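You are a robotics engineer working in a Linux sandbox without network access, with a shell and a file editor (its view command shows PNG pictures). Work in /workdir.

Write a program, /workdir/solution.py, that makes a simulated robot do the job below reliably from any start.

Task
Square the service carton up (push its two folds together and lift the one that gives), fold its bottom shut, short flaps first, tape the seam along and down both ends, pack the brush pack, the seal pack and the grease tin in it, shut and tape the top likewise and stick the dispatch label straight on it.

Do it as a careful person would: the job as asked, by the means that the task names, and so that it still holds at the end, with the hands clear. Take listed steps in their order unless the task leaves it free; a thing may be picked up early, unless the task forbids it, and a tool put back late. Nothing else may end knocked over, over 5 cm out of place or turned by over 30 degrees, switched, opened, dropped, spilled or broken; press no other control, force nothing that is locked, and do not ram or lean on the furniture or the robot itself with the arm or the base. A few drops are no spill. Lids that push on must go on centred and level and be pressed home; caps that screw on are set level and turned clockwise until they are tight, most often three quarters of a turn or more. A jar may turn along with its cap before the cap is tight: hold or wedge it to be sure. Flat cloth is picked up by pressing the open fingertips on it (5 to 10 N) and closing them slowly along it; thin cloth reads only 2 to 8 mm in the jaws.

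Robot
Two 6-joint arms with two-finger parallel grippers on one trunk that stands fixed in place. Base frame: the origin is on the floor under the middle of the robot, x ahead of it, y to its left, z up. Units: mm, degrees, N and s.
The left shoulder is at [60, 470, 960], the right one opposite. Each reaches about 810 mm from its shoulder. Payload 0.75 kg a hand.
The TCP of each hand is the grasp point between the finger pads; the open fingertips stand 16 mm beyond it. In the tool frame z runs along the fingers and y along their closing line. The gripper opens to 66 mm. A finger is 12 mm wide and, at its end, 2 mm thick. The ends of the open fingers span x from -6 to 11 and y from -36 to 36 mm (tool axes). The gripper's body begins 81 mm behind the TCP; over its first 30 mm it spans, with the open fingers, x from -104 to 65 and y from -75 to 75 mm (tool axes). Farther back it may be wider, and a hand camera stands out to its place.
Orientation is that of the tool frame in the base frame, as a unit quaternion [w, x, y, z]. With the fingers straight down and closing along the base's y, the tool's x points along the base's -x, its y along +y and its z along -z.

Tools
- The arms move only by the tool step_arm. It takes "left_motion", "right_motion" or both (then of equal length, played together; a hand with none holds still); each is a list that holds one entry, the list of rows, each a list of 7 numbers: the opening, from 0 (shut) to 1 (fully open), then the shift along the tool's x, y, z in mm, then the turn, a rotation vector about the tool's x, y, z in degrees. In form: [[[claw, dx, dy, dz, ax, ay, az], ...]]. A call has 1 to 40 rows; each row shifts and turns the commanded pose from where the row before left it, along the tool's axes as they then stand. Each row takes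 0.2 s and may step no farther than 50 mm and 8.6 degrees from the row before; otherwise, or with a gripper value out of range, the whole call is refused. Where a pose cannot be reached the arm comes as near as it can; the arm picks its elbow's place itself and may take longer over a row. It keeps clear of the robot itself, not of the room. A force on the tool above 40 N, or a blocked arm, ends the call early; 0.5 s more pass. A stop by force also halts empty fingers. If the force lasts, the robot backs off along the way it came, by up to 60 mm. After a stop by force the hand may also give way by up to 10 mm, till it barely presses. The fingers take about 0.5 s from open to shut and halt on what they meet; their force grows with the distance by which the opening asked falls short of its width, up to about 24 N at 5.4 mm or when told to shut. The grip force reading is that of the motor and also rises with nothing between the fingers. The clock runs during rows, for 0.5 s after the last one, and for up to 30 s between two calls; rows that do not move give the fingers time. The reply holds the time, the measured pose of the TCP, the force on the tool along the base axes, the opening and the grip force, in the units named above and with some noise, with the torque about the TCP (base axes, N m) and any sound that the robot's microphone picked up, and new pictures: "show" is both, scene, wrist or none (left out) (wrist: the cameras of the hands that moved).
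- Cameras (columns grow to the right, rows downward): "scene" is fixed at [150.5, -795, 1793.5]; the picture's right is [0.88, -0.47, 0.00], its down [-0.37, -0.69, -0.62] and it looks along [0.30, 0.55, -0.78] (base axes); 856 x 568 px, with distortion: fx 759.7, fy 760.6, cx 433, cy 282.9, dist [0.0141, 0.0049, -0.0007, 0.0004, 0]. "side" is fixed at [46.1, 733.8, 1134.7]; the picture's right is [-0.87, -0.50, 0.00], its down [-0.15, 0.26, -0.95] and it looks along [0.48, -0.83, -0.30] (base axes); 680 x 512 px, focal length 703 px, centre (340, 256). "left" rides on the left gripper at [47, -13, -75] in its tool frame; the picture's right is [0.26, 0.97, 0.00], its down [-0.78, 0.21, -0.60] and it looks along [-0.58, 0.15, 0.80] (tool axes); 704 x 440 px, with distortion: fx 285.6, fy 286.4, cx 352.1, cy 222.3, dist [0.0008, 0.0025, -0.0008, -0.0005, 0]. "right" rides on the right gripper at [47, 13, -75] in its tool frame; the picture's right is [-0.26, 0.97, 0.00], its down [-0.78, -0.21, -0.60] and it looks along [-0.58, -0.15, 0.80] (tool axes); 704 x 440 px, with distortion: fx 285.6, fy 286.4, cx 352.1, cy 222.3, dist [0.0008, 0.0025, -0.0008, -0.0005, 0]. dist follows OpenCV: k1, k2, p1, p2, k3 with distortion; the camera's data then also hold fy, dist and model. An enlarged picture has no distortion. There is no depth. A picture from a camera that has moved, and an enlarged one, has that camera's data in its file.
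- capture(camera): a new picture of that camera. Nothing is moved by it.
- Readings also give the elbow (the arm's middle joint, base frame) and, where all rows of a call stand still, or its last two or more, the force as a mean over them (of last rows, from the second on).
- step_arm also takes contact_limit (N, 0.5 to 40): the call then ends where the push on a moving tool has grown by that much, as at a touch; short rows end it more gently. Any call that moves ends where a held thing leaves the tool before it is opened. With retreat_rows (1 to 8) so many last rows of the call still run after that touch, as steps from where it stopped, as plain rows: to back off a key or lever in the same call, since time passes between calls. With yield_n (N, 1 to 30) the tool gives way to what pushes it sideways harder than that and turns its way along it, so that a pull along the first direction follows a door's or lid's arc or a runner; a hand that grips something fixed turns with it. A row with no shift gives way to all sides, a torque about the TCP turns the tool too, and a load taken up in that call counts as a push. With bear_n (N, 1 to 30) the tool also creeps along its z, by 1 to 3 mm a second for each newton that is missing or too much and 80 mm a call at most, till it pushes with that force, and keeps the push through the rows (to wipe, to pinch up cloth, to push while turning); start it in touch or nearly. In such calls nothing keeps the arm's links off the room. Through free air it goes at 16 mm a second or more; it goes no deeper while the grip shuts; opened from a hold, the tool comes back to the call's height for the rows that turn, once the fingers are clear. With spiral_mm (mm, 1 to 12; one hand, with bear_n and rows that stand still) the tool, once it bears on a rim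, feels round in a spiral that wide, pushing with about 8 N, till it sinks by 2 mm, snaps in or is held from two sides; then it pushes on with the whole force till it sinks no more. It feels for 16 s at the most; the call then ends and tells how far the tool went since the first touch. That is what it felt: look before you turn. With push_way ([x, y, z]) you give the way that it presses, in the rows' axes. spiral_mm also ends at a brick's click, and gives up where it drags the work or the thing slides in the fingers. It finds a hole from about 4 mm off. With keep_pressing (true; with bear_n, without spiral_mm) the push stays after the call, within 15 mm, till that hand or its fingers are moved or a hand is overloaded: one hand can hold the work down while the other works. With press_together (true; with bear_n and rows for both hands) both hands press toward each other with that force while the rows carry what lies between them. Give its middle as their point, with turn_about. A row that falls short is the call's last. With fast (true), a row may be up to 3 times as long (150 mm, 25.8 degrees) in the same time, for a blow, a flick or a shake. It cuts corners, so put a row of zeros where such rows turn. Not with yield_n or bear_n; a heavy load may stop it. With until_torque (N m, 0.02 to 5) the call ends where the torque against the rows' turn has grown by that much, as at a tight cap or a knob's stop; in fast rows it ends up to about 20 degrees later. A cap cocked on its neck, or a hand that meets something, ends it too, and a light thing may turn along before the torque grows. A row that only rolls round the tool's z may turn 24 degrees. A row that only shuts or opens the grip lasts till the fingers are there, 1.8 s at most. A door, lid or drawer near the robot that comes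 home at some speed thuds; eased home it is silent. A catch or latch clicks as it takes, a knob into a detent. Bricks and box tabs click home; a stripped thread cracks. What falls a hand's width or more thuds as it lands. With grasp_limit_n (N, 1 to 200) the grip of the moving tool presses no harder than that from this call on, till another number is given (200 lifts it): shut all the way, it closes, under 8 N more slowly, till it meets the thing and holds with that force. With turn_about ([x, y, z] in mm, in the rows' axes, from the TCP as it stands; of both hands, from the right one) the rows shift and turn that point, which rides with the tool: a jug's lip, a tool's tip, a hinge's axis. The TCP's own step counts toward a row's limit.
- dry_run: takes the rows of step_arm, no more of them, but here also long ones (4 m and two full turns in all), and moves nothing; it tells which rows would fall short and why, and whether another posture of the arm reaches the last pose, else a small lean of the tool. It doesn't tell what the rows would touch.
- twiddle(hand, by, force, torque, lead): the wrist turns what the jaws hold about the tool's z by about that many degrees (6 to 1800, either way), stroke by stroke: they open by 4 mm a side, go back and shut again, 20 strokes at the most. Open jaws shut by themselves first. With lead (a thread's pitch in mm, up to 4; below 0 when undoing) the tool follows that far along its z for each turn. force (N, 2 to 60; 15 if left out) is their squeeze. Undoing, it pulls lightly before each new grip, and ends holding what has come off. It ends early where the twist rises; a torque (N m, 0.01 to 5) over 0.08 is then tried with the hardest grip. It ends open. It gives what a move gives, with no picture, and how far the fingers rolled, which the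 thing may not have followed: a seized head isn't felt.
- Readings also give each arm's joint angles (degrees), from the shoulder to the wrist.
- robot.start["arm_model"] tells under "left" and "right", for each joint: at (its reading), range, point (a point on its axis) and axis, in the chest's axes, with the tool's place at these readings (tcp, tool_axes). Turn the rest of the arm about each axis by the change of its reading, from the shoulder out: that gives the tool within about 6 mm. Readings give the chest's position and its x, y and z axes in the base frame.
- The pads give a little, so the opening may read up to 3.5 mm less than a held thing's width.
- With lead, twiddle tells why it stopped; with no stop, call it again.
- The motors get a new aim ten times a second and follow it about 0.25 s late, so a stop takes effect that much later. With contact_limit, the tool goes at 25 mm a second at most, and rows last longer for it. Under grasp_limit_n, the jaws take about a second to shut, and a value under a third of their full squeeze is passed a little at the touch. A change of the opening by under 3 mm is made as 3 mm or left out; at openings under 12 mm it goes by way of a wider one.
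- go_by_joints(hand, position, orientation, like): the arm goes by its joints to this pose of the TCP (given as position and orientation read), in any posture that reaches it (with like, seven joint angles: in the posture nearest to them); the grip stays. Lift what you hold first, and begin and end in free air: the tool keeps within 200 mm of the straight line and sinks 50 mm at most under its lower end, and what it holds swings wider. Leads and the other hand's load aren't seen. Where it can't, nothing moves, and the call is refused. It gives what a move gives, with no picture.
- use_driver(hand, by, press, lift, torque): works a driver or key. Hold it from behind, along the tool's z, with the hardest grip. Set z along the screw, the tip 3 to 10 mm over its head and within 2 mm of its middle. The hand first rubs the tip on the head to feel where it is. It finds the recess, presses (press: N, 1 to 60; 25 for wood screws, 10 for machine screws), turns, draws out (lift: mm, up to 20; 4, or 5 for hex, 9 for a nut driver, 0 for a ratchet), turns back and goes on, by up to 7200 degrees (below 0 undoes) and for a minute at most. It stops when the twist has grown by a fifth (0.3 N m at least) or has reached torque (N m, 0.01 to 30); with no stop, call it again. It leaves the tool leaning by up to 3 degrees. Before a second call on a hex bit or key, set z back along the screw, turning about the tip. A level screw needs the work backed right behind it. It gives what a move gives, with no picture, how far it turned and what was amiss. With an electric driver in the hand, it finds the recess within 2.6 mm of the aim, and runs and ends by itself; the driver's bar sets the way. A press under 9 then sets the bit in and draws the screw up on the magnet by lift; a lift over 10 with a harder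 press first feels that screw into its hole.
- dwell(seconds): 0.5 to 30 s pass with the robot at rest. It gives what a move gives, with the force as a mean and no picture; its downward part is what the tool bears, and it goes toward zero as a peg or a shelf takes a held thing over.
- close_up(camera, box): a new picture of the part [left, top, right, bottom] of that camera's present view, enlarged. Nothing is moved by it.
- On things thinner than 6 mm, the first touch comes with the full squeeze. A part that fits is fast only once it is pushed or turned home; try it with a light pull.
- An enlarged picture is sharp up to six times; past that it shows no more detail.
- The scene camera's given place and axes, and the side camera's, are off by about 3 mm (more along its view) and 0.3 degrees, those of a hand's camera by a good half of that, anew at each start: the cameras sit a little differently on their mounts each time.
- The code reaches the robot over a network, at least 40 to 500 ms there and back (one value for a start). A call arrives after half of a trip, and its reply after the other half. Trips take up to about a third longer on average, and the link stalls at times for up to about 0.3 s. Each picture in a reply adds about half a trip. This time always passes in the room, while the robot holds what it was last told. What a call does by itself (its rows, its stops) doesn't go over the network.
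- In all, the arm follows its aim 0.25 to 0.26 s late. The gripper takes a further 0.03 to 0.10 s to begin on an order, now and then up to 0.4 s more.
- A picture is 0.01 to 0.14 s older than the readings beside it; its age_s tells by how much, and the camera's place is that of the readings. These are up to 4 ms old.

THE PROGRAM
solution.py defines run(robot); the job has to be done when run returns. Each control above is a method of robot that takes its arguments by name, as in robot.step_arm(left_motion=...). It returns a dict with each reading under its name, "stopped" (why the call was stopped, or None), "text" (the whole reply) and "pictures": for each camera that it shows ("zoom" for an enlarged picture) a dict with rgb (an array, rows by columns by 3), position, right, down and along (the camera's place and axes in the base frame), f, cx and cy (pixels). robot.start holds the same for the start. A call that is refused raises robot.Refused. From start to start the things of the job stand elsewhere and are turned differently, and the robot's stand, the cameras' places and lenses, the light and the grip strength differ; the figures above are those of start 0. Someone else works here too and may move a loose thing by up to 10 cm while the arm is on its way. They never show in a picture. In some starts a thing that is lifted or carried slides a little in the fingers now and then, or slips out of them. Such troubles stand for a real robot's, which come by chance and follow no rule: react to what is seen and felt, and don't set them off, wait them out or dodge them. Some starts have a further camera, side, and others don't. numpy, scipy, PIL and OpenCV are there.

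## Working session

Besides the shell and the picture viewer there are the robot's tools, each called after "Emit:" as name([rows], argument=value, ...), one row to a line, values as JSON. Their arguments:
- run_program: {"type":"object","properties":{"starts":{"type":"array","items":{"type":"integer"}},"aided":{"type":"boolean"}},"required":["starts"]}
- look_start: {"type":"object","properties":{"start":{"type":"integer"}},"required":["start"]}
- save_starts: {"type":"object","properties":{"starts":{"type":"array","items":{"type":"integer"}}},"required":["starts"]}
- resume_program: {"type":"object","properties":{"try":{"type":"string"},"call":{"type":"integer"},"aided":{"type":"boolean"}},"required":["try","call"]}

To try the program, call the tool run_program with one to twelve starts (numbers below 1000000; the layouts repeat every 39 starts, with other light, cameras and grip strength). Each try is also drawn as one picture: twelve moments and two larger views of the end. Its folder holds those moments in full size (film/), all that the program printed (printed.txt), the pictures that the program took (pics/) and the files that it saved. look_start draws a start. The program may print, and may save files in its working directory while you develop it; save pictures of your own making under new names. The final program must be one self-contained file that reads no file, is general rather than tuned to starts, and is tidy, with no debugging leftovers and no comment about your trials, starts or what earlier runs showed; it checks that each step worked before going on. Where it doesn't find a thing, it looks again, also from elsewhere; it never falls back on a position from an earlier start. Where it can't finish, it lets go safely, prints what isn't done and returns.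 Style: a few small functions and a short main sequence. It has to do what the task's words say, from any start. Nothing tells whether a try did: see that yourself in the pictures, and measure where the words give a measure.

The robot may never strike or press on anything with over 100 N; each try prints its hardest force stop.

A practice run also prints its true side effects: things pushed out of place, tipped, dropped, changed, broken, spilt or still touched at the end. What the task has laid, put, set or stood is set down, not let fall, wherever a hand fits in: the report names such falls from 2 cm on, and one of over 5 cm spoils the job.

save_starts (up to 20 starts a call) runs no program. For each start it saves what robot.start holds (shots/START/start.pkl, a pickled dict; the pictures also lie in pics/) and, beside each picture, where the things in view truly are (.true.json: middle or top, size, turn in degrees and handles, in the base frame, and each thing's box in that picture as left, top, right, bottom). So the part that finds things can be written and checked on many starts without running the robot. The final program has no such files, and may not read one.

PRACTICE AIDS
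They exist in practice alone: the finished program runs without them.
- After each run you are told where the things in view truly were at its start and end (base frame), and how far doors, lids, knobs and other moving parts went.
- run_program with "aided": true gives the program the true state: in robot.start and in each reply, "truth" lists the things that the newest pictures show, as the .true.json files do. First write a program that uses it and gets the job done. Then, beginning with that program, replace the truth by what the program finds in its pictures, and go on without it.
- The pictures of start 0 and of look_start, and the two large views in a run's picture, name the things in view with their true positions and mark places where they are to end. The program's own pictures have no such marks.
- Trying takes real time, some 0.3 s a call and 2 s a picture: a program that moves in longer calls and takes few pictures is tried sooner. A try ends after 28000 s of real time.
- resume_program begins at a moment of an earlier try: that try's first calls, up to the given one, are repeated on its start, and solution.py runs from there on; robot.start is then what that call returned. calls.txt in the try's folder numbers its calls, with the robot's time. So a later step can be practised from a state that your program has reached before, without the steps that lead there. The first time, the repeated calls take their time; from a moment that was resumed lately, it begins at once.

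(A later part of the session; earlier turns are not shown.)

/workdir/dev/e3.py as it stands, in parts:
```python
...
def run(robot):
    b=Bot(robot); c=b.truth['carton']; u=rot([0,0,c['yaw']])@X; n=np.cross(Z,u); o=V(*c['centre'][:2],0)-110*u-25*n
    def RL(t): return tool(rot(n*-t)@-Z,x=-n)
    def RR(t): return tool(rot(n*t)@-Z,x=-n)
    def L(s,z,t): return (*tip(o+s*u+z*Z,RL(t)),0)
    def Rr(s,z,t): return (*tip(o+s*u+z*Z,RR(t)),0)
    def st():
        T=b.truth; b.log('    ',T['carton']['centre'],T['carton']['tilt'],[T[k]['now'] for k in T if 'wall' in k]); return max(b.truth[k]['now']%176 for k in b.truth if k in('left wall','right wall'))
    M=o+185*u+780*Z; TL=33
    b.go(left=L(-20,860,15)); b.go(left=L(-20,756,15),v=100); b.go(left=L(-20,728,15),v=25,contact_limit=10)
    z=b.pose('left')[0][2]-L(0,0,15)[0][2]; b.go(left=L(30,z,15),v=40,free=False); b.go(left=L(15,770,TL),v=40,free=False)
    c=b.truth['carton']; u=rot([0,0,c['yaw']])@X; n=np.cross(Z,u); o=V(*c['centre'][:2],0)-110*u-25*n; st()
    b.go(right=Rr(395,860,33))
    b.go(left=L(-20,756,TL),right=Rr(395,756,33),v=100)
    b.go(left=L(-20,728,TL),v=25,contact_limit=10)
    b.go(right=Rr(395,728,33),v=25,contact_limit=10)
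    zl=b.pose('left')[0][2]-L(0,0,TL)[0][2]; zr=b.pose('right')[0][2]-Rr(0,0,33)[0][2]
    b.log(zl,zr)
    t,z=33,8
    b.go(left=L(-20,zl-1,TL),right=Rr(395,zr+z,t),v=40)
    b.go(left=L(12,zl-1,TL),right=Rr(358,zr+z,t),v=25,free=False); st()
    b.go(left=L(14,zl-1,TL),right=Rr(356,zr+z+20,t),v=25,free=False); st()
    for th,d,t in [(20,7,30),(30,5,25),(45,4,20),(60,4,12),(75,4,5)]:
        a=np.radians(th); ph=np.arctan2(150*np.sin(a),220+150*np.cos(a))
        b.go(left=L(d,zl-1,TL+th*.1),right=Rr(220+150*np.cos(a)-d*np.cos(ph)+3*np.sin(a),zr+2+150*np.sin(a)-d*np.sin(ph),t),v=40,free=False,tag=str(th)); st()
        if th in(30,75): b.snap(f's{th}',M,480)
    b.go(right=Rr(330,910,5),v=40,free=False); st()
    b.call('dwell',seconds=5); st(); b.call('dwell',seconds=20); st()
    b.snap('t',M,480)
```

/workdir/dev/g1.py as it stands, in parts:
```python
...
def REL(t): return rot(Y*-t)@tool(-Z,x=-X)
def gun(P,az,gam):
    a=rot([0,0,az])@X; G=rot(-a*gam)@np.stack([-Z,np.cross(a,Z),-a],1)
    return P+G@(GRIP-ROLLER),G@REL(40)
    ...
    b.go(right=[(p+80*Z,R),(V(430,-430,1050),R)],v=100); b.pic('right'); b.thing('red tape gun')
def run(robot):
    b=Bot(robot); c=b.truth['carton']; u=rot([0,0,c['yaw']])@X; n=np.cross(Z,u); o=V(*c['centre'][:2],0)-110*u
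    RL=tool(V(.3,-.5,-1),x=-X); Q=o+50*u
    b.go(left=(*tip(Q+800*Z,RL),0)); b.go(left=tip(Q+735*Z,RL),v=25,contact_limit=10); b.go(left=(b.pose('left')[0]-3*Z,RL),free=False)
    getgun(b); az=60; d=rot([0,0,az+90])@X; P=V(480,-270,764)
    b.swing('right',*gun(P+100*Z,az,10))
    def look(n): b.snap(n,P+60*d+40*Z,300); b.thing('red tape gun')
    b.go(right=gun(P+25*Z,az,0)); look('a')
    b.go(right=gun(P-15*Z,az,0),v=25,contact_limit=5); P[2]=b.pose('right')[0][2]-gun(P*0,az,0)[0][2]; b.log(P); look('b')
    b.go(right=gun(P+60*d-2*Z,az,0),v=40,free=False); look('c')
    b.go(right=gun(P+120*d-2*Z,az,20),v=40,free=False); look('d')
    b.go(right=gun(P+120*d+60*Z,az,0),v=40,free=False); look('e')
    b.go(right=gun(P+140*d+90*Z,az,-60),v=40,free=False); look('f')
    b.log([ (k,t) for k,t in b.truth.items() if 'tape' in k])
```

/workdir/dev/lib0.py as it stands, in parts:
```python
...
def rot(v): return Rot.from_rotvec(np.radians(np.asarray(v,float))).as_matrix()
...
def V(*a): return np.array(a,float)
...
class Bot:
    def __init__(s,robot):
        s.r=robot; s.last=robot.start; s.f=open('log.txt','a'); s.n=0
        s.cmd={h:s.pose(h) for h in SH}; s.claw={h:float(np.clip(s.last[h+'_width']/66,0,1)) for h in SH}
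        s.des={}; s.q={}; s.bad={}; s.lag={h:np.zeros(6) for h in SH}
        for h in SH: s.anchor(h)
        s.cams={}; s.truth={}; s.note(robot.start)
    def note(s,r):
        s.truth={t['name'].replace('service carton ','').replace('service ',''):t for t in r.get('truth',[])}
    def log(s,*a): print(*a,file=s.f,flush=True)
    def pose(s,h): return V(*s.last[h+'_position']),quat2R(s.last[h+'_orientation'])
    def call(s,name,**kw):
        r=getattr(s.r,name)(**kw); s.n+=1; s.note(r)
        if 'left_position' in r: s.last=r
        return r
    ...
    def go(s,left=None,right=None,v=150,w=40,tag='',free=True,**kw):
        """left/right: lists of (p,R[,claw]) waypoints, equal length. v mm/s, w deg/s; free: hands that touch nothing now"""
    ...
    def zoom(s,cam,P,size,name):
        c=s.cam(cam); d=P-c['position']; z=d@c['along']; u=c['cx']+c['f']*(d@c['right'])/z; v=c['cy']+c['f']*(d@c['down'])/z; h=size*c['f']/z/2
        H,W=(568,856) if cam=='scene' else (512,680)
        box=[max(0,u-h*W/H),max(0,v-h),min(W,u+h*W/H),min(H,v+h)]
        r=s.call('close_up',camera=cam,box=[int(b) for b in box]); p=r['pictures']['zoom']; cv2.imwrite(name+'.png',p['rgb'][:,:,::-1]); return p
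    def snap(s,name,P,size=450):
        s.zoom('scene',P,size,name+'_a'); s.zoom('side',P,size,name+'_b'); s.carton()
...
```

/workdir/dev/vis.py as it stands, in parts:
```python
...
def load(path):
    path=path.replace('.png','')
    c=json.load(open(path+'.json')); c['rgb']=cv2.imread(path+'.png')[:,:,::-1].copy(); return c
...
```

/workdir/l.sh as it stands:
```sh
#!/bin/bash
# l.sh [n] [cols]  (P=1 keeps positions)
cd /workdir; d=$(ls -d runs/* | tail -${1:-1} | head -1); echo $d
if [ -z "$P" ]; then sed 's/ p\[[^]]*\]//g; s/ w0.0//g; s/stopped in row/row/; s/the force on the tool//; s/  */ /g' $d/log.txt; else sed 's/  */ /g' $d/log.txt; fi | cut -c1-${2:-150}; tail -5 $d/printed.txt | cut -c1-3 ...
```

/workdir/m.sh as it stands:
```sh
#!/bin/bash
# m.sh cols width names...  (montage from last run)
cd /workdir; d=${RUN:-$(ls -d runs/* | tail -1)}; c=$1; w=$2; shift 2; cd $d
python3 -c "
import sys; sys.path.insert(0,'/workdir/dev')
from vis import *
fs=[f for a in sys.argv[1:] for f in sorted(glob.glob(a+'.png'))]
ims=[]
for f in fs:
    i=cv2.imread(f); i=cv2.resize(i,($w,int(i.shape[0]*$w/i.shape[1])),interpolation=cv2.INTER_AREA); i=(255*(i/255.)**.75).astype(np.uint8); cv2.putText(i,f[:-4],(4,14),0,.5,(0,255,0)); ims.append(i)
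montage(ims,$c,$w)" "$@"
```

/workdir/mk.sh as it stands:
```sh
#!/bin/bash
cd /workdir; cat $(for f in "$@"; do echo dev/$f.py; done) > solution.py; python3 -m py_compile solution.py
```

Emit:
run_program(starts=[1], aided=true)

```text
start 1: the program crashed; ended at 11 s after 5 calls; force stops 0; side effects: sk carton left is still touched; picture: runs/021_start1/film.png
truly, at the start (base frame, mm): service carton middle [435.0, -66.0, 742.0], turned -100.0 degrees; brush pack middle [335.0, 120.0, 755.0], turned 16.0 degrees; service carton inside top [391.0, -59.0, 818.0], turned -100.0 degrees; seal pack middle [433.0, 399.0, 753.0], turned -142.0 degrees; grease tin middle [553.0, 334.0, 757.0], turned 23.0 degrees; dispatch label middle [525.0, 218.0, 815.0], turned -91.0 degrees; label feeder middle [551.0, 217.0, 777.0], turned -91.0 degrees; service carton front bottom flap middle [348.0, -51.0, 742.0], turned to 0.0 degrees (shut 90.0, open 0.0); service carton back bottom flap middle [322.0, -199.0, 751.0], turned to 0.0 degrees (shut 90.0, open 0.0); service carton left bottom flap middle [358.0, -17.0, 748.0], turned to 0.0 degrees (shut 90.0, open 0.0); service carton back wall middle [410.0, -214.0, 751.0], turned to 178.0 degrees (shut 90.0, open 0.0); service carton left wall middle [441.0, -32.0, 748.0], turned to 2.0 degrees (shut 90.0, open 0.0); service carton right bottom flap middle [320.0, -234.0, 744.0], turned to -0.0 degrees (shut 90.0, open 0.0); service carton right wall middle [404.0, -249.0, 744.0], turned to 2.0 degrees (shut 90.0, open 0.0); service carton front top flap middle [523.0, -81.0, 742.0], turned to 0.0 degrees (shut 90.0, open 0.0); service carton left top flap middle [525.0, -46.0, 748.0], turned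 to 0.0 degrees (shut 90.0, open 0.0)
truly, at the end (base frame, mm): service carton middle [436.0, -67.0, 742.0], turned -100.0 degrees; brush pack middle [335.0, 120.0, 755.0], turned 16.0 degrees; service carton inside top [392.0, -59.0, 818.0], turned -100.0 degrees; seal pack middle [433.0, 399.0, 753.0], turned -142.0 degrees; grease tin middle [553.0, 334.0, 757.0], turned 23.0 degrees; dispatch label middle [525.0, 218.0, 815.0], turned -91.0 degrees; service carton left wall middle [442.0, -32.0, 748.0], turned to 2.0 degrees (shut 90.0, open 0.0); service carton left bottom flap middle [359.0, -18.0, 748.0], turned to 0.0 degrees (shut 90.0, open 0.0); service carton left top flap middle [526.0, -47.0, 748.0], turned to 0.0 degrees (shut 90.0, open 0.0); service carton front bottom flap middle [349.0, -52.0, 742.0], turned to 0.0 degrees (shut 90.0, open 0.0); service carton front top flap middle [524.0, -82.0, 742.0], turned to 0.0 degrees (shut 90.0, open 0.0); service carton back wall middle [410.0, -215.0, 751.0], turned to 178.0 degrees (shut 90.0, open 0.0); service carton back bottom flap middle [323.0, -199.0, 751.0], turned to 0.0 degrees (shut 90.0, open 0.0); service carton back top flap middle [498.0, -230.0, 751.0], turned to 0.0 degrees (shut 90.0, open 0.0); label feeder middle [551.0, 217.0, 777.0], turned -91.0 degrees; service carton right wall middle [404.0, -249.0, 744.0], turned to 2.0 degrees (shut 90.0, open 0.0)
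truly, parts that move: service carton front bottom flap turns from 90 (shut) to 0 (open) degrees: 0 at the start, 0 to 0 on the way, 0 at the end; service carton back bottom flap turns from 90 (shut) to 0 (open) degrees: 0 at the start, 0 to 0 on the way, 0 at the end; service carton left bottom flap turns from 90 (shut) to 0 (open) degrees: 0 at the start, 0 to 0 on the way, 0 at the end; service carton back wall turns from 90 (shut) to 0 (open) degrees: 178 at the start, 178 to 178 on the way, 178 at the end; service carton left wall turns from 90 (shut) to 0 (open) degrees: 2 at the start, 2 to 2 on the way, 2 at the end; service carton right bottom flap turns from 90 (shut) to 0 (open) degrees: -0 at the start, -0 to -0 on the way, -0 at the end; service carton right wall turns from 90 (shut) to 0 (open) degrees: 2 at the start, 2 to 2 on the way, 2 at the end; service carton front top flap turns from 90 (shut) to 0 (open) degrees: 0 at the start, 0 to 0 on the way, 0 at the end
Traceback (most recent call last):
  File "solution.py", line 147, in run
    getgun(b); az=60; d=rot([0,0,az+90])@X; P=V(480,-270,764)
    ~~~~~~^^^
  File "solution.py", line 140, in getgun
    g=b.truth['red tape gun']; G=rot([0,0,g['yaw']]); o=V(*g['centre'][:2],769); R=G@REL(35); p=o+G@GRIP
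      ~~~~~~~^^^^^^^^^^^^^^^^
KeyError: 'red tape gun'
```

```bash
cd /workdir; ./l.sh 1 200 | grep -v BW= | tail -n +9; ./m.sh 4 480 '[a-f]_?'
```

```text
      ~~~~~~~^^^^^^^^^^^^^^^^
KeyError: 'red tape gun'Traceback (most recent call last):
  File "<string>", line 8, in <module>
    montage(ims,4,480)
    ~~~~~~~^^^^^^^^^^^
  File "/workdir/dev/vis.py", line 37, in montage
    w=w or ims[0].shape[1]; h=max(int(i.shape[0]*w/i.shape[1]) for i in ims)
                              ~~~^^^^^^^^^^^^^^^^^^^^^^^^^^^^^^^^^^^^^^^^^^^
ValueError: max() iterable argument is empty
```

View /tmp/m.png

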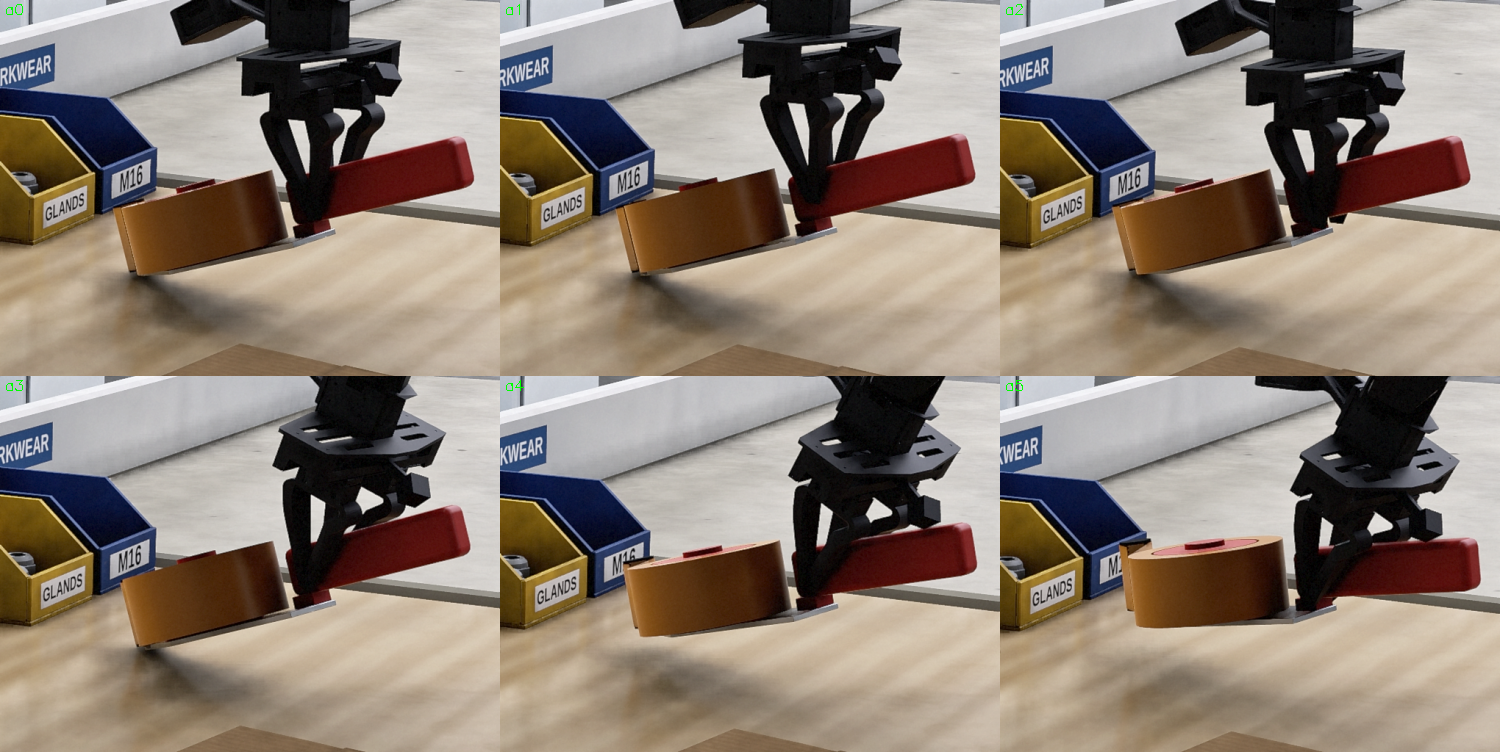

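```bash
cd /workdir; python3 - <<'E'
s=open('dev/lib0.py').read()
s=s.replace("for t in r.get('truth',[])}\n","for t in r.get('truth',[])}; s.seen.update(s.truth)\n").replace("s.cams={};","s.cams={}; s.seen={};")
open('dev/lib0.py','w').write(s)
s=open('dev/g1.py').read()
s=s.replace("g=b.truth['red tape gun']","g=b.seen.get('red tape gun',{'centre':[550,-436],'yaw':-9})")
open('dev/g1.py','w').write(s)
E
./mk.sh lib0 g1; rm /tmp/m.png
```

```text
(no output)
```

Emit:
run_program(starts=[1], aided=true)

```text
start 1: the program ran to its end; ended at 49 s after 29 calls; force stops 0; side effects: sk carton left is still touched; sk gun is still touched; picture: runs/022_start1/film.png
truly, at the start (base frame, mm): service carton middle [435.0, -66.0, 742.0], turned -100.0 degrees; brush pack middle [335.0, 120.0, 755.0], turned 16.0 degrees; service carton inside top [391.0, -59.0, 818.0], turned -100.0 degrees; seal pack middle [433.0, 399.0, 753.0], turned -142.0 degrees; grease tin middle [553.0, 334.0, 757.0], turned 23.0 degrees; dispatch label middle [525.0, 218.0, 815.0], turned -91.0 degrees; label feeder middle [551.0, 217.0, 777.0], turned -91.0 degrees; service carton front bottom flap middle [348.0, -51.0, 742.0], turned to 0.0 degrees (shut 90.0, open 0.0); service carton back bottom flap middle [322.0, -199.0, 751.0], turned to 0.0 degrees (shut 90.0, open 0.0); service carton left bottom flap middle [358.0, -17.0, 748.0], turned to 0.0 degrees (shut 90.0, open 0.0); service carton back wall middle [410.0, -214.0, 751.0], turned to 178.0 degrees (shut 90.0, open 0.0); service carton left wall middle [441.0, -32.0, 748.0], turned to 2.0 degrees (shut 90.0, open 0.0); service carton right bottom flap middle [320.0, -234.0, 744.0], turned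 to -0.0 degrees (shut 90.0, open 0.0); service carton right wall middle [404.0, -249.0, 744.0], turned to 2.0 degrees (shut 90.0, open 0.0); service carton front top flap middle [523.0, -81.0, 742.0], turned to 0.0 degrees (shut 90.0, open 0.0); service carton left top flap middle [525.0, -46.0, 748.0], turned to 0.0 degrees (shut 90.0, open 0.0)
truly, at the end (base frame, mm): service carton middle [436.0, -66.0, 742.0], turned -100.0 degrees; brush pack middle [335.0, 120.0, 755.0], turned 16.0 degrees; service carton inside top [392.0, -58.0, 818.0], turned -100.0 degrees; seal pack middle [433.0, 399.0, 753.0], turned -142.0 degrees; grease tin middle [553.0, 334.0, 757.0], turned 23.0 degrees; dispatch label middle [525.0, 218.0, 815.0], turned -91.0 degrees; service carton left wall middle [442.0, -32.0, 748.0], turned to 2.0 degrees (shut 90.0, open 0.0); red tape gun middle [499.0, -280.0, 875.0], turned 150.0 degrees; service carton left bottom flap middle [359.0, -17.0, 748.0], turned to 0.0 degrees (shut 90.0, open 0.0); service carton left top flap middle [526.0, -47.0, 748.0], turned to 0.0 degrees (shut 90.0, open 0.0); service carton front bottom flap middle [349.0, -51.0, 742.0], turned to 0.0 degrees (shut 90.0, open 0.0); service carton front top flap middle [523.0, -82.0, 742.0], turned to 0.0 degrees (shut 90.0, open 0.0); service carton right top flap middle [487.0, -263.0, 744.0], turned to -0.1 degrees (shut 90.0, open 0.0); service carton back top flap middle [497.0, -229.0, 751.0], turned to 0.5 degrees (shut 90.0, open 0.0); service carton right wall middle [404.0, -249.0, 744.0], turned to 2.0 degrees (shut 90.0, open 0.0); service carton back wall middle [410.0, -214.0, 751.0], turned to 178.0 degrees (shut 90.0, open 0.0)
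truly, parts that move: service carton front bottom flap turns from 90 (shut) to 0 (open) degrees: 0 at the start, 0 to 0 on the way, 0 at the end; service carton back bottom flap turns from 90 (shut) to 0 (open) degrees: 0 at the start, 0 to 0 on the way, 0 at the end; service carton left bottom flap turns from 90 (shut) to 0 (open) degrees: 0 at the start, 0 to 0 on the way, 0 at the end; service carton back wall turns from 90 (shut) to 0 (open) degrees: 178 at the start, 178 to 178 on the way, 178 at the end; service carton left wall turns from 90 (shut) to 0 (open) degrees: 2 at the start, 2 to 2 on the way, 2 at the end; service carton right bottom flap turns from 90 (shut) to 0 (open) degrees: -0 at the start, -0 to -0 on the way, -0 at the end; service carton right wall turns from 90 (shut) to 0 (open) degrees: 2 at the start, 2 to 2 on the way, 2 at the end; service carton front top flap turns from 90 (shut) to 0 (open) degrees: 0 at the start, 0 to 0 on the way, 0 at the end
```

```bash
cd /workdir; ./l.sh 1 200 | grep -v BW= | tail -n +9; ./m.sh 4 450 '[a-f]_?'
```

```text
#8 grip t17 R e[4.1 1.6 2.1] r1.2 F[-4.4 0.2 3.7] w22.0
#9 t21 R e[-2.3 -1.7 -5.7] r1.7 F[ 1. -0.3 -8.8] w22.0
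 red tape gun ([465.0, -422.0, 1041.0], -10.0, 7, [992.0, 1089.0], [[370.0, -424.0, 1052.0]])
#11 t29 R e[ 2.4 -2.2 1.7] r0.5 F[-5.2 -1.9 -4.9] w22.0
#12 t30 R e[-0.2 -0. -0.5] r0.6 F[-8.3 0.1 -4.6] w22.0
 red tape gun ([529.0, -297.0, 939.0], 97.0, 91, [784.0, 1093.0], [[514.0, -289.0, 1032.0]])
#15 t33 R e[ 1.7 -0.5 5.5] r1.5 F[-0.2 0.2 -0.4] w22.0 STOP row 8 (right hand): changed by as much as was asked; the commanded pose now l
[ 480. -270. 754.5]
 red tape gun ([530.0, -298.0, 904.0], 136.0, 90, [749.0, 1060.0], [[517.0, -291.0, 998.0]])
#18 t36 R e[ 0.9 -1.2 3.1] r0.4 F[7.4 1.2 1. ] w22.0
 red tape gun ([477.0, -269.0, 905.0], 159.0, 90, [751.0, 1060.0], [[464.0, -260.0, 999.0]])
 !! limit right [ 43.7 -5.7 139.9 178.2 7.1 -23.8]
#21 t40 R e[ 1.6 -3.3 5.9] r2.2 F[5.6 2. 1.2] w22.0
 red tape gun ([382.0, -216.0, 915.0], -31.0, 90, [749.0, 1081.0], [[339.0, -190.0, 996.0]])
 !! limit right [ 39.8 -6.8 137.8 118.7 6. 35.7]
#24 t44 R e[-2.7 -1.9 -7. ] r1.6 F[-7.2 -1.6 -4.4] w22.0
 red tape gun ([421.0, -239.0, 957.0], -142.0, 89, [802.0, 1112.0], [[408.0, -229.0, 1050.0]])
#27 t48 R e[-0.2 -2. -5.8] r1.3 F[-7.3 0.2 -1.6] w22.0
 red tape gun ([499.0, -280.0, 875.0], 150.0, 91, [744.0, 1007.0], [[561.0, -316.0, 937.0]])
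[('red tape gun', {'name': 'red tape gun', 'centre': [499.0, -280.0, 875.0], 'size': [307.0, 125.0, 58.0], 'yaw': 150.0, 'tilt': 91, 'foot_top_z': [744.0, 1007.0], 'handles': [[561.0, -316.0, 937.0]]}
```

View /tmp/m.png

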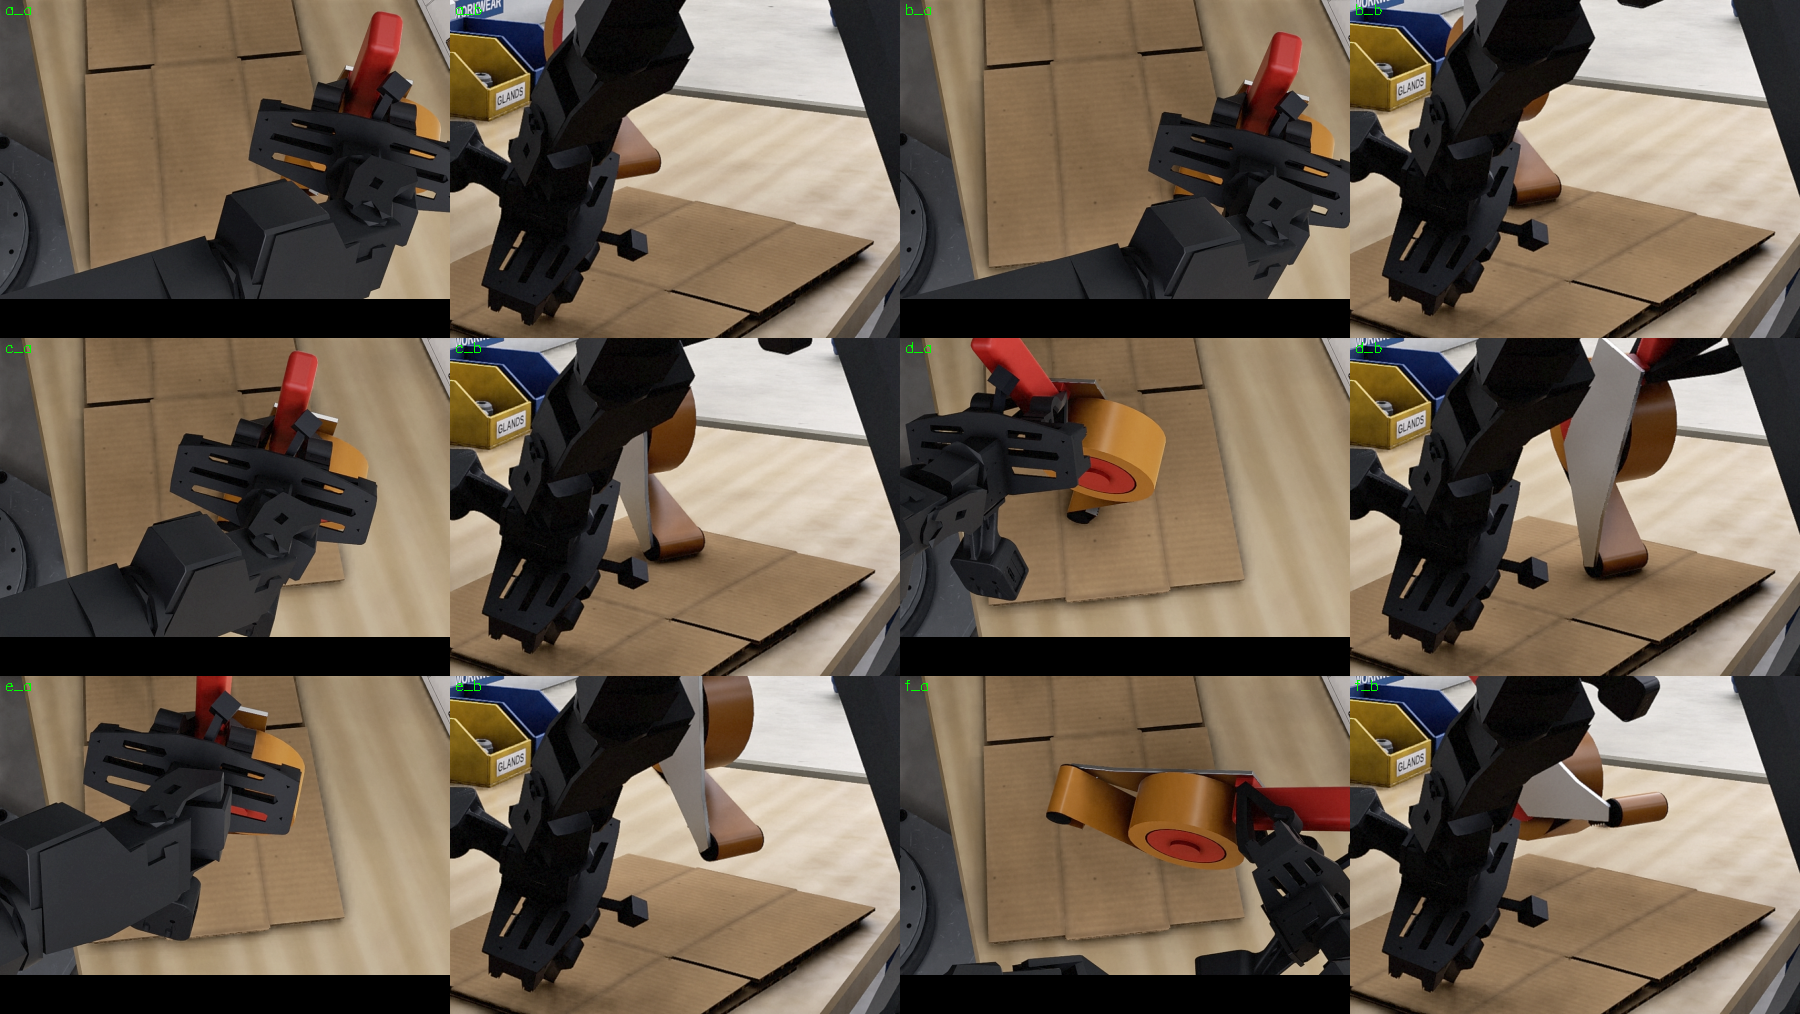

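```bash
cd /workdir
python3 - <<'E'
s=open('dev/g1.py').read()
a=s.index("def run(robot):")
s=s[:a]+'''def run(robot):
    b=Bot(robot); b.claw={'left':0,'right':0}; b.go(left=(b.pose('left')[0]+V(0,0,-3),b.pose('left')[1]),free=False)
    u=rot([0,0,-100])@X; n=np.cross(Z,u); o=V(435,-66,764)-110*u
    az=80; d=rot([0,0,az+90])@X
    for k,(s,m,gam,over,L) in enumerate([(340,40,0,7,60),(320,50,-36,4,60),(300,20,45,4,60),(280,-20,0,4,-60),(260,135,0,4,50),(135,70,0,4,60)]):
        P=o+s*u+m*n
        b.go(right=gun(P+25*Z,az,gam)); b.go(right=gun(P-20*Z,az,gam),v=25,contact_limit=6); P[2]=b.pose('right')[0][2]-gun(P*0,az,gam)[0][2]; b.log('case',k,P)
        b.go(right=[gun(P-over*Z,az,gam)]*6,v=25,free=False)
        b.go(right=gun(P+L*d-over*Z,az,gam),v=30,free=False,tag='roll'); b.go(right=gun(P+L*d*1.3+30*Z,az,gam),v=40,free=False,tag='up')
        b.zoom('side',P+L*d/2+20*Z,220,f'a{k}')
    b.go(right=gun(V(480,-400,900),az,0)); b.snap('z',o+200*u,400)
'''
open('dev/g1.py','w').write(s)
E
./mk.sh lib0 g1; sed -n 11p runs/022_start1/calls.txt
```

```text
11 28.9 s step_arm
```

Emit:
resume_program(try="022_start1", call=11, aided=true)

```text
start 1: the program ran to its end; ended at 99 s after 42 calls; force stops 0; side effects: sk gun is still touched; picture: runs/023_start1/film.png
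truly, at the start (base frame, mm): service carton middle [435.0, -66.0, 742.0], turned -100.0 degrees; brush pack middle [335.0, 120.0, 755.0], turned 16.0 degrees; service carton inside top [391.0, -59.0, 818.0], turned -100.0 degrees; seal pack middle [433.0, 399.0, 753.0], turned -142.0 degrees; grease tin middle [553.0, 334.0, 757.0], turned 23.0 degrees; dispatch label middle [525.0, 218.0, 815.0], turned -91.0 degrees; label feeder middle [551.0, 217.0, 777.0], turned -91.0 degrees; service carton front bottom flap middle [348.0, -51.0, 742.0], turned to 0.0 degrees (shut 90.0, open 0.0); service carton back bottom flap middle [322.0, -199.0, 751.0], turned to 0.0 degrees (shut 90.0, open 0.0); service carton left bottom flap middle [358.0, -17.0, 748.0], turned to 0.0 degrees (shut 90.0, open 0.0); service carton back wall middle [410.0, -214.0, 751.0], turned to 178.0 degrees (shut 90.0, open 0.0); service carton left wall middle [441.0, -32.0, 748.0], turned to 2.0 degrees (shut 90.0, open 0.0); service carton right bottom flap middle [320.0, -234.0, 744.0], turned to -0.0 degrees (shut 90.0, open 0.0); service carton right wall middle [404.0, -249.0, 744.0], turned to 2.0 degrees (shut 90.0, open 0.0); service carton front top flap middle [523.0, -81.0, 742.0], turned to 0.0 degrees (shut 90.0, open 0.0); service carton left top flap middle [525.0, -46.0, 748.0], turned to 0.0 degrees (shut 90.0, open 0.0)
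truly, at the end (base frame, mm): service carton middle [409.0, -58.0, 742.0], turned -114.0 degrees; brush pack middle [335.0, 120.0, 755.0], turned 16.0 degrees; service carton inside top [369.0, -41.0, 818.0], turned -114.0 degrees; seal pack middle [433.0, 399.0, 753.0], turned -142.0 degrees; grease tin middle [553.0, 334.0, 757.0], turned 23.0 degrees; dispatch label middle [525.0, 218.0, 815.0], turned -91.0 degrees; service carton left wall middle [424.0, -26.0, 748.0], turned to 2.0 degrees (shut 90.0, open 0.0); red tape gun middle [530.0, -415.0, 1054.0], turned 91.0 degrees; service carton left top flap middle [501.0, -60.0, 748.0], turned to 0.4 degrees (shut 90.0, open 0.0); service carton left bottom flap middle [346.0, 8.0, 748.0], turned to 0.0 degrees (shut 90.0, open 0.0); service carton front top flap middle [491.0, -94.0, 742.0], turned to -0.0 degrees (shut 90.0, open 0.0); service carton front bottom flap middle [328.0, -23.0, 742.0], turned to 0.0 degrees (shut 90.0, open 0.0); service carton back wall middle [350.0, -196.0, 751.0], turned to 178.0 degrees (shut 90.0, open 0.0); service carton back top flap middle [431.0, -231.0, 751.0], turned to 0.4 degrees (shut 90.0, open 0.0); service carton back bottom flap middle [268.0, -160.0, 751.0], turned to 0.0 degrees (shut 90.0, open 0.0); label feeder middle [551.0, 217.0, 777.0], turned -91.0 degrees
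truly, parts that move: service carton front bottom flap turns from 90 (shut) to 0 (open) degrees: 0 at the start, 0 to 0 on the way, 0 at the end; service carton back bottom flap turns from 90 (shut) to 0 (open) degrees: 0 at the start, 0 to 0 on the way, 0 at the end; service carton left bottom flap turns from 90 (shut) to 0 (open) degrees: 0 at the start, 0 to 0 on the way, 0 at the end; service carton back wall turns from 90 (shut) to 0 (open) degrees: 178 at the start, 178 to 178 on the way, 178 at the end; service carton left wall turns from 90 (shut) to 0 (open) degrees: 2 at the start, 2 to 2 on the way, 2 at the end; service carton right bottom flap turns from 90 (shut) to 0 (open) degrees: -0 at the start, -0 to -0 on the way, -0 at the end; service carton right wall turns from 90 (shut) to 0 (open) degrees: 2 at the start, 2 to 2 on the way, 2 at the end; service carton front top flap turns from 90 (shut) to 0 (open) degrees: 0 at the start, 0 to 0 on the way, -0 at the end
```

```bash
cd /workdir; ./l.sh 1 200 | grep -E "case|roll|up|>>|Err"; ./m.sh 4 400 'a?' 'z_?'
```

```text
case 0 [ 434.5 -299.5 753.9]
#5 roll t38 R e[3. 0.1 5.5] r1.3 F[ 8. -1.5 4.2] w22.0
#6 up t40 R e[-1.7 -1.5 -6.1] r0.7 F[ 7.9 0.4 -6.3] w22.0
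case 1 [ 447.8 -281.5 750.5]
#12 roll t50 R e[-2.3 1.3 -3.7] r1.5 F[12.1 -0.6 -3.7] w22.3
#13 up t51 R e[-3.1 0.9 -7.9] r1.2 F[10.2 0.8 -8. ] w22.0
case 2 [ 421.7 -256.6 757.2]
#18 roll t62 R e[13.5 -4. 3.8] r0.9 F[ 4.7 3.9 -7.3] w22.0 STOP right hand out of reach, approached as far as the arm can: row 9 (row 9: joint 4 at its end (1 is at the shoul
#19 up t63 R e[ 24. -9.9 -27.5] r1.4 F[ 5.6 4.5 -9.3] w22.0 STOP right hand out of reach, approached as far as the arm can: row 2 (row 2: joint 4 at its end (1 is at the shoul
case 3 [ 385.8 -229.9 753.2]
#24 roll t73 R e[-1.1 1.4 1.1] r0.5 F[-8.9 -0.7 3. ] w22.3
#25 up t74 R e[-1.7 -0.7 -6.1] r0.8 F[-2.9 0.5 -7.8] w22.0
case 4 [ 541.9 -237.2 745.1]
#30 roll t82 R e[ 2.1 2.1 -0.1] r0.5 F[11. 1.4 -2.6] w22.0
#31 up t84 R e[-1.2 1.1 -5.6] r0.5 F[ 9.5 2.4 -6.5] w22.0
case 5 [ 499.6 -102.8 752.1]
#36 roll t94 R e[0.2 1.4 4.7] r0.3 F[8.8 4.2 2.1] w22.0
#37 up t95 R e[ -4.2 -0.2 -13.8] r1.9 F[ 9.6 4.8 -7.5] w22.0
```

View /tmp/m.png

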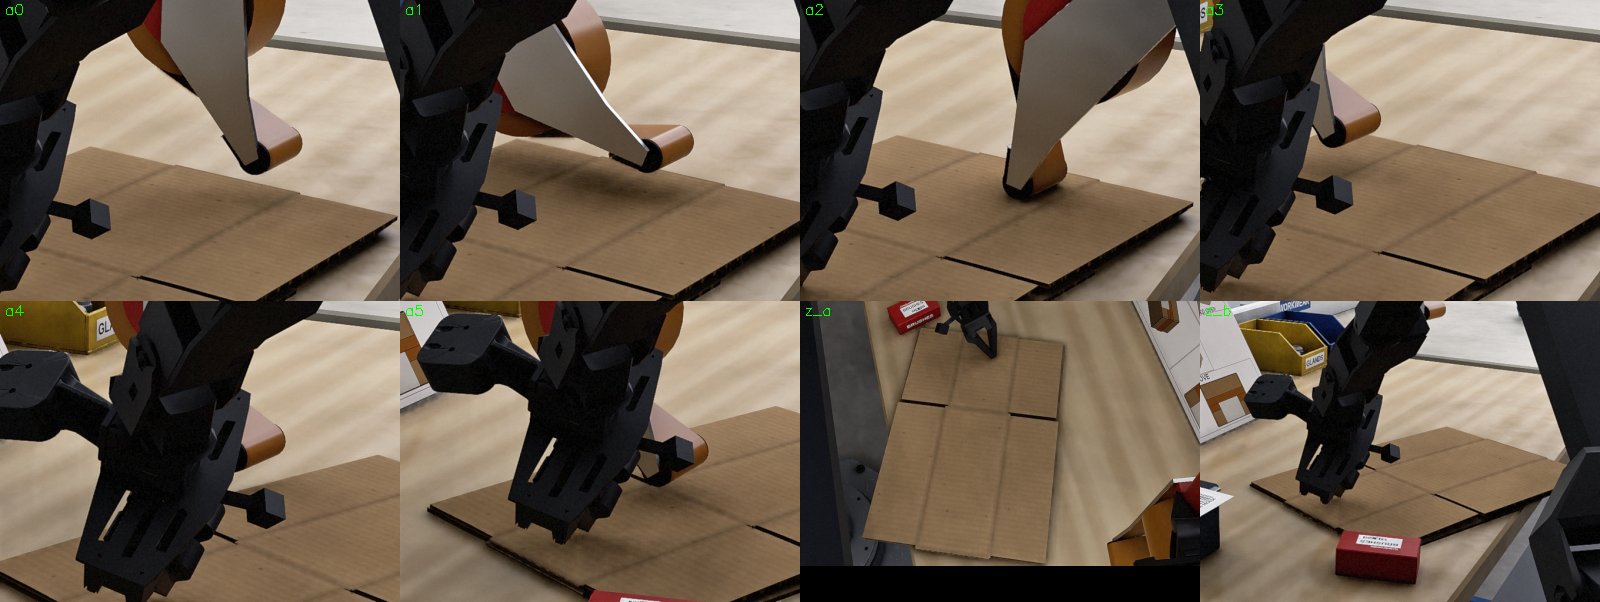

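```bash
cd /workdir
python3 - <<'E'
s=open('dev/e3.py').read()
a=s.index("    for th,d,t in [(20,7,30)")
s=s[:a]+"""    def arc(th,d,t):
        a=np.radians(th); ph=np.arctan2(150*np.sin(a),220+150*np.cos(a)) if th<76 else np.radians(70)
        return Rr(220+150*np.cos(a)-d*np.cos(ph)+3*np.sin(a),zr+2+150*np.sin(a)-d*np.sin(ph),t)
    P=[(20,7,30),(30,5,25),(45,4,20),(60,4,12),(75,4,5)]
    b.go(left=[L(d,zl-1,TL+th*.1) for th,d,t in P],right=[arc(*p) for p in P],v=50,free=False); st()
    b.go(left=[L(-15,zl+15,TL+7),L(-70,zl+90,TL),L(-130,zl+220,TL)],v=100,free=False); st()
    for th in (90,105,120): b.go(right=arc(th,5,0),v=40,free=False,tag=str(th)); st()
    b.snap('s',M,480)
    b.go(right=[arc(th,d,0) for th,d in [(110,3),(100,0),(92,-5),(88,-40)]],v=30,free=False); st()
    b.call('dwell',seconds=5); st()
    b.snap('t',M,480)
"""
open('dev/e3.py','w').write(s)
E
./mk.sh lib0 e3; python3 dev/mock.py 1
```

```text
no limits
```

Emit:
run_program(starts=[1], aided=true)

```text
start 1: the program ran to its end; ended at 48 s after 23 calls; force stops 0; side effects: none; picture: runs/024_start1/film.png
truly, at the start (base frame, mm): service carton middle [435.0, -66.0, 742.0], turned -100.0 degrees; brush pack middle [335.0, 120.0, 755.0], turned 16.0 degrees; service carton inside top [391.0, -59.0, 818.0], turned -100.0 degrees; seal pack middle [433.0, 399.0, 753.0], turned -142.0 degrees; grease tin middle [553.0, 334.0, 757.0], turned 23.0 degrees; dispatch label middle [525.0, 218.0, 815.0], turned -91.0 degrees; label feeder middle [551.0, 217.0, 777.0], turned -91.0 degrees; service carton front bottom flap middle [348.0, -51.0, 742.0], turned to 0.0 degrees (shut 90.0, open 0.0); service carton back bottom flap middle [322.0, -199.0,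 751.0], turned to 0.0 degrees (shut 90.0, open 0.0); service carton left bottom flap middle [358.0, -17.0, 748.0], turned to 0.0 degrees (shut 90.0, open 0.0); service carton back wall middle [410.0, -214.0, 751.0], turned to 178.0 degrees (shut 90.0, open 0.0); service carton left wall middle [441.0, -32.0, 748.0], turned to 2.0 degrees (shut 90.0, open 0.0); service carton right bottom flap middle [320.0, -234.0, 744.0], turned to -0.0 degrees (shut 90.0, open 0.0); service carton right wall middle [404.0, -249.0, 744.0], turned to 2.0 degrees (shut 90.0, open 0.0); service carton front top flap middle [523.0, -81.0, 742.0], turned to 0.0 degrees (shut 90.0, open 0.0); service carton left top flap middle [525.0, -46.0, 748.0], turned to 0.0 degrees (shut 90.0, open 0.0)
truly, at the end (base frame, mm): service carton middle [428.0, -49.0, 742.0], turned -106.0 degrees; brush pack middle [335.0, 120.0, 755.0], turned 16.0 degrees; service carton inside top [385.0, -37.0, 818.0], turned -106.0 degrees; seal pack middle [433.0, 399.0, 753.0], turned -142.0 degrees; grease tin middle [553.0, 334.0, 757.0], turned 23.0 degrees; dispatch label middle [525.0, 218.0, 815.0], turned -91.0 degrees; service carton back wall middle [391.0, -184.0, 800.0], turned to 158.9 degrees (shut 90.0, open 0.0); service carton back top flap middle [476.0, -208.0, 800.0], turned to 0.0 degrees (shut 90.0, open 0.0); service carton right wall middle [380.0, -223.0, 769.0], turned to 21.1 degrees (shut 90.0, open 0.0); service carton back bottom flap middle [305.0, -160.0, 800.0], turned to 0.0 degrees (shut 90.0, open 0.0); service carton right top flap middle [462.0, -246.0, 769.0], turned to 0.1 degrees (shut 90.0, open 0.0); service carton right bottom flap middle [298.0, -200.0, 769.0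], turned to 0.6 degrees (shut 90.0, open 0.0); label feeder middle [551.0, 217.0, 777.0], turned -91.0 degrees; service carton left wall middle [439.0, -10.0, 773.0], turned to 21.1 degrees (shut 90.0, open 0.0); service carton left bottom flap middle [357.0, 13.0, 772.0], turned to 0.1 degrees (shut 90.0, open 0.0); service carton front top flap middle [514.0, -73.0, 742.0], turned to 1.0 degrees (shut 90.0, open 0.0)
truly, parts that move: service carton front bottom flap turns from 90 (shut) to 0 (open) degrees: 0 at the start, 0 to 1 on the way, 1 at the end; service carton back bottom flap turns from 90 (shut) to 0 (open) degrees: 0 at the start, 0 to 0 on the way, 0 at the end; service carton left bottom flap turns from 90 (shut) to 0 (open) degrees: 0 at the start, 0 to 0.1 on the way, 0.1 at the end; service carton back wall turns from 90 (shut) to 0 (open) degrees: 178 at the start, 105.2 to 178 on the way, 158.9 at the end; service carton left wall turns from 90 (shut) to 0 (open) degrees: 2 at the start, 2 to 74.8 on the way, 21.1 at the end; service carton right bottom flap turns from 90 (shut) to 0 (open) degrees: -0 at the start, -0 to 0.6 on the way, 0.6 at the end; service carton right wall turns from 90 (shut) to 0 (open) degrees: 2 at the start, 2 to 74.8 on the way, 21.1 at the end; service carton front top flap turns from 90 (shut) to 0 (open) degrees: 0 at the start, 0 to 1 on the way, 1 at the end
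```

```bash
cd /workdir; ./l.sh | tail -n +17; ./m.sh 4 400 's_?' 't_?'
```

```text
 [436.0, -100.0, 744.0] 1 [9.6, 9.6, 170.4]
#13 t28 L e[7.6 4.6 2.4] r1.0 F[2. 2.3 4. ] R e[ 2.8 -4.3 3.6] r1.1 F[-3.3 -8.3 7.2]
 [434.0, -99.0, 745.0] 1 [74.8, 74.8, 105.2]
#14 t32 L e[-0.9 2.4 -4.2] r0.4 F[-1.4 0.3 -4.9]
 [428.0, -49.0, 742.0] 0 [158.9, 21.1, 21.1]
#15 90 t34 R e[-3.4 -0.7 -3.9] r1.2 F[-5.8 -6. -0.5]
 [428.0, -49.0, 742.0] 0 [158.9, 21.1, 21.1]
#16 105 t35 R e[-3.1 -1. -4.7] r1.2 F[-6.2 -6.2 -0.7]
 [428.0, -49.0, 742.0] 0 [158.9, 21.1, 21.1]
#17 120 t37 R e[-3.5 -1.3 -5.4] r1.4 F[-7.2 -6.3 -0.3]
 [428.0, -49.0, 742.0] 0 [158.9, 21.1, 21.1]
 c[428.0, -49.0, 742.0] y-106.0 t0 BBF=0 FBF=1 LBF=0 RBF=1 BTF=0 FTF=1 RTF=0 BW=159 LW=21 RW=21
#20 t42 R e[-1.4 -1.5 -6.3] r1.6 F[ 5.4 5.2 -0.7]
 [428.0, -49.0, 742.0] 0 [158.9, 21.1, 21.1]
 [428.0, -49.0, 742.0] 0 [158.9, 21.1, 21.1]
 c[428.0, -49.0, 742.0] y-106.0 t0 BBF=0 LBF=0 RBF=1 BTF=0 FTF=1 RTF=0 BW=159 LW=21 RW=21
```

```bash
cd /workdir
python3 - <<'E'
import sys; sys.path.insert(0,'dev')
from vis import *
import json
for s in range(39):
    c=load(f'shots/{s}/pics/'+[f.split('/')[-1] for f in glob.glob(f'shots/{s}/pics/*scene.png')][0]); print(s,np.round(c['position']).astype(int),end=' | ')
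E
```

```text
0 [ 150 -795 1794] | 1 [ 311 -529 1586] | 2 [ 393 -861 1448] | 3 [  192 -1010  1640] | 4 [ 331 -631 1598] | 5 [ 353 -710 1464] | 6 [ -39 -933 1817] | 7 [ 135 -737 1440] | 8 [ 270  540 1325] | 9 [ 182 -829 1390] | 10 [  57 -812 1352] | 11 [ 353 -775 1392] | 12 [ 272 -784 1406] | 13 [ 208 -819 1461] | 14 [   60 -1081  1603] | 15 [ 453  746 1449] | 16 [ 309 -798 1420] | 17 [ 183 -628 1530] | 18 [  64 -529 1634] | 19 [ 264 -862 1387] | 20 [  71 -934 1610] | 21 [ 347  924 1601] | 22 [ 162 -828 1395] | 23 [ 106 -775 1375] | 24 [ 892  467 1430] | 25 [  88 -753 1394] | 26 [ -98  937 1938] | 27 [ 474 -881 1392] | 28 [ 330 -784 1427] | 29 [ -70 -743 1921] | 30 [ 422 -672 1554] | 31 [ 136 -697 1471] | 32 [ 529  572 1531] | 33 [ 129 -837 1373] | 34 [ 326  620 1362] | 35 [ 149 -874 1797] | 36 [ 180 -743 1501] | 37 [ 274  519 1459] | 38 [ 264 -692 1490] | 
```

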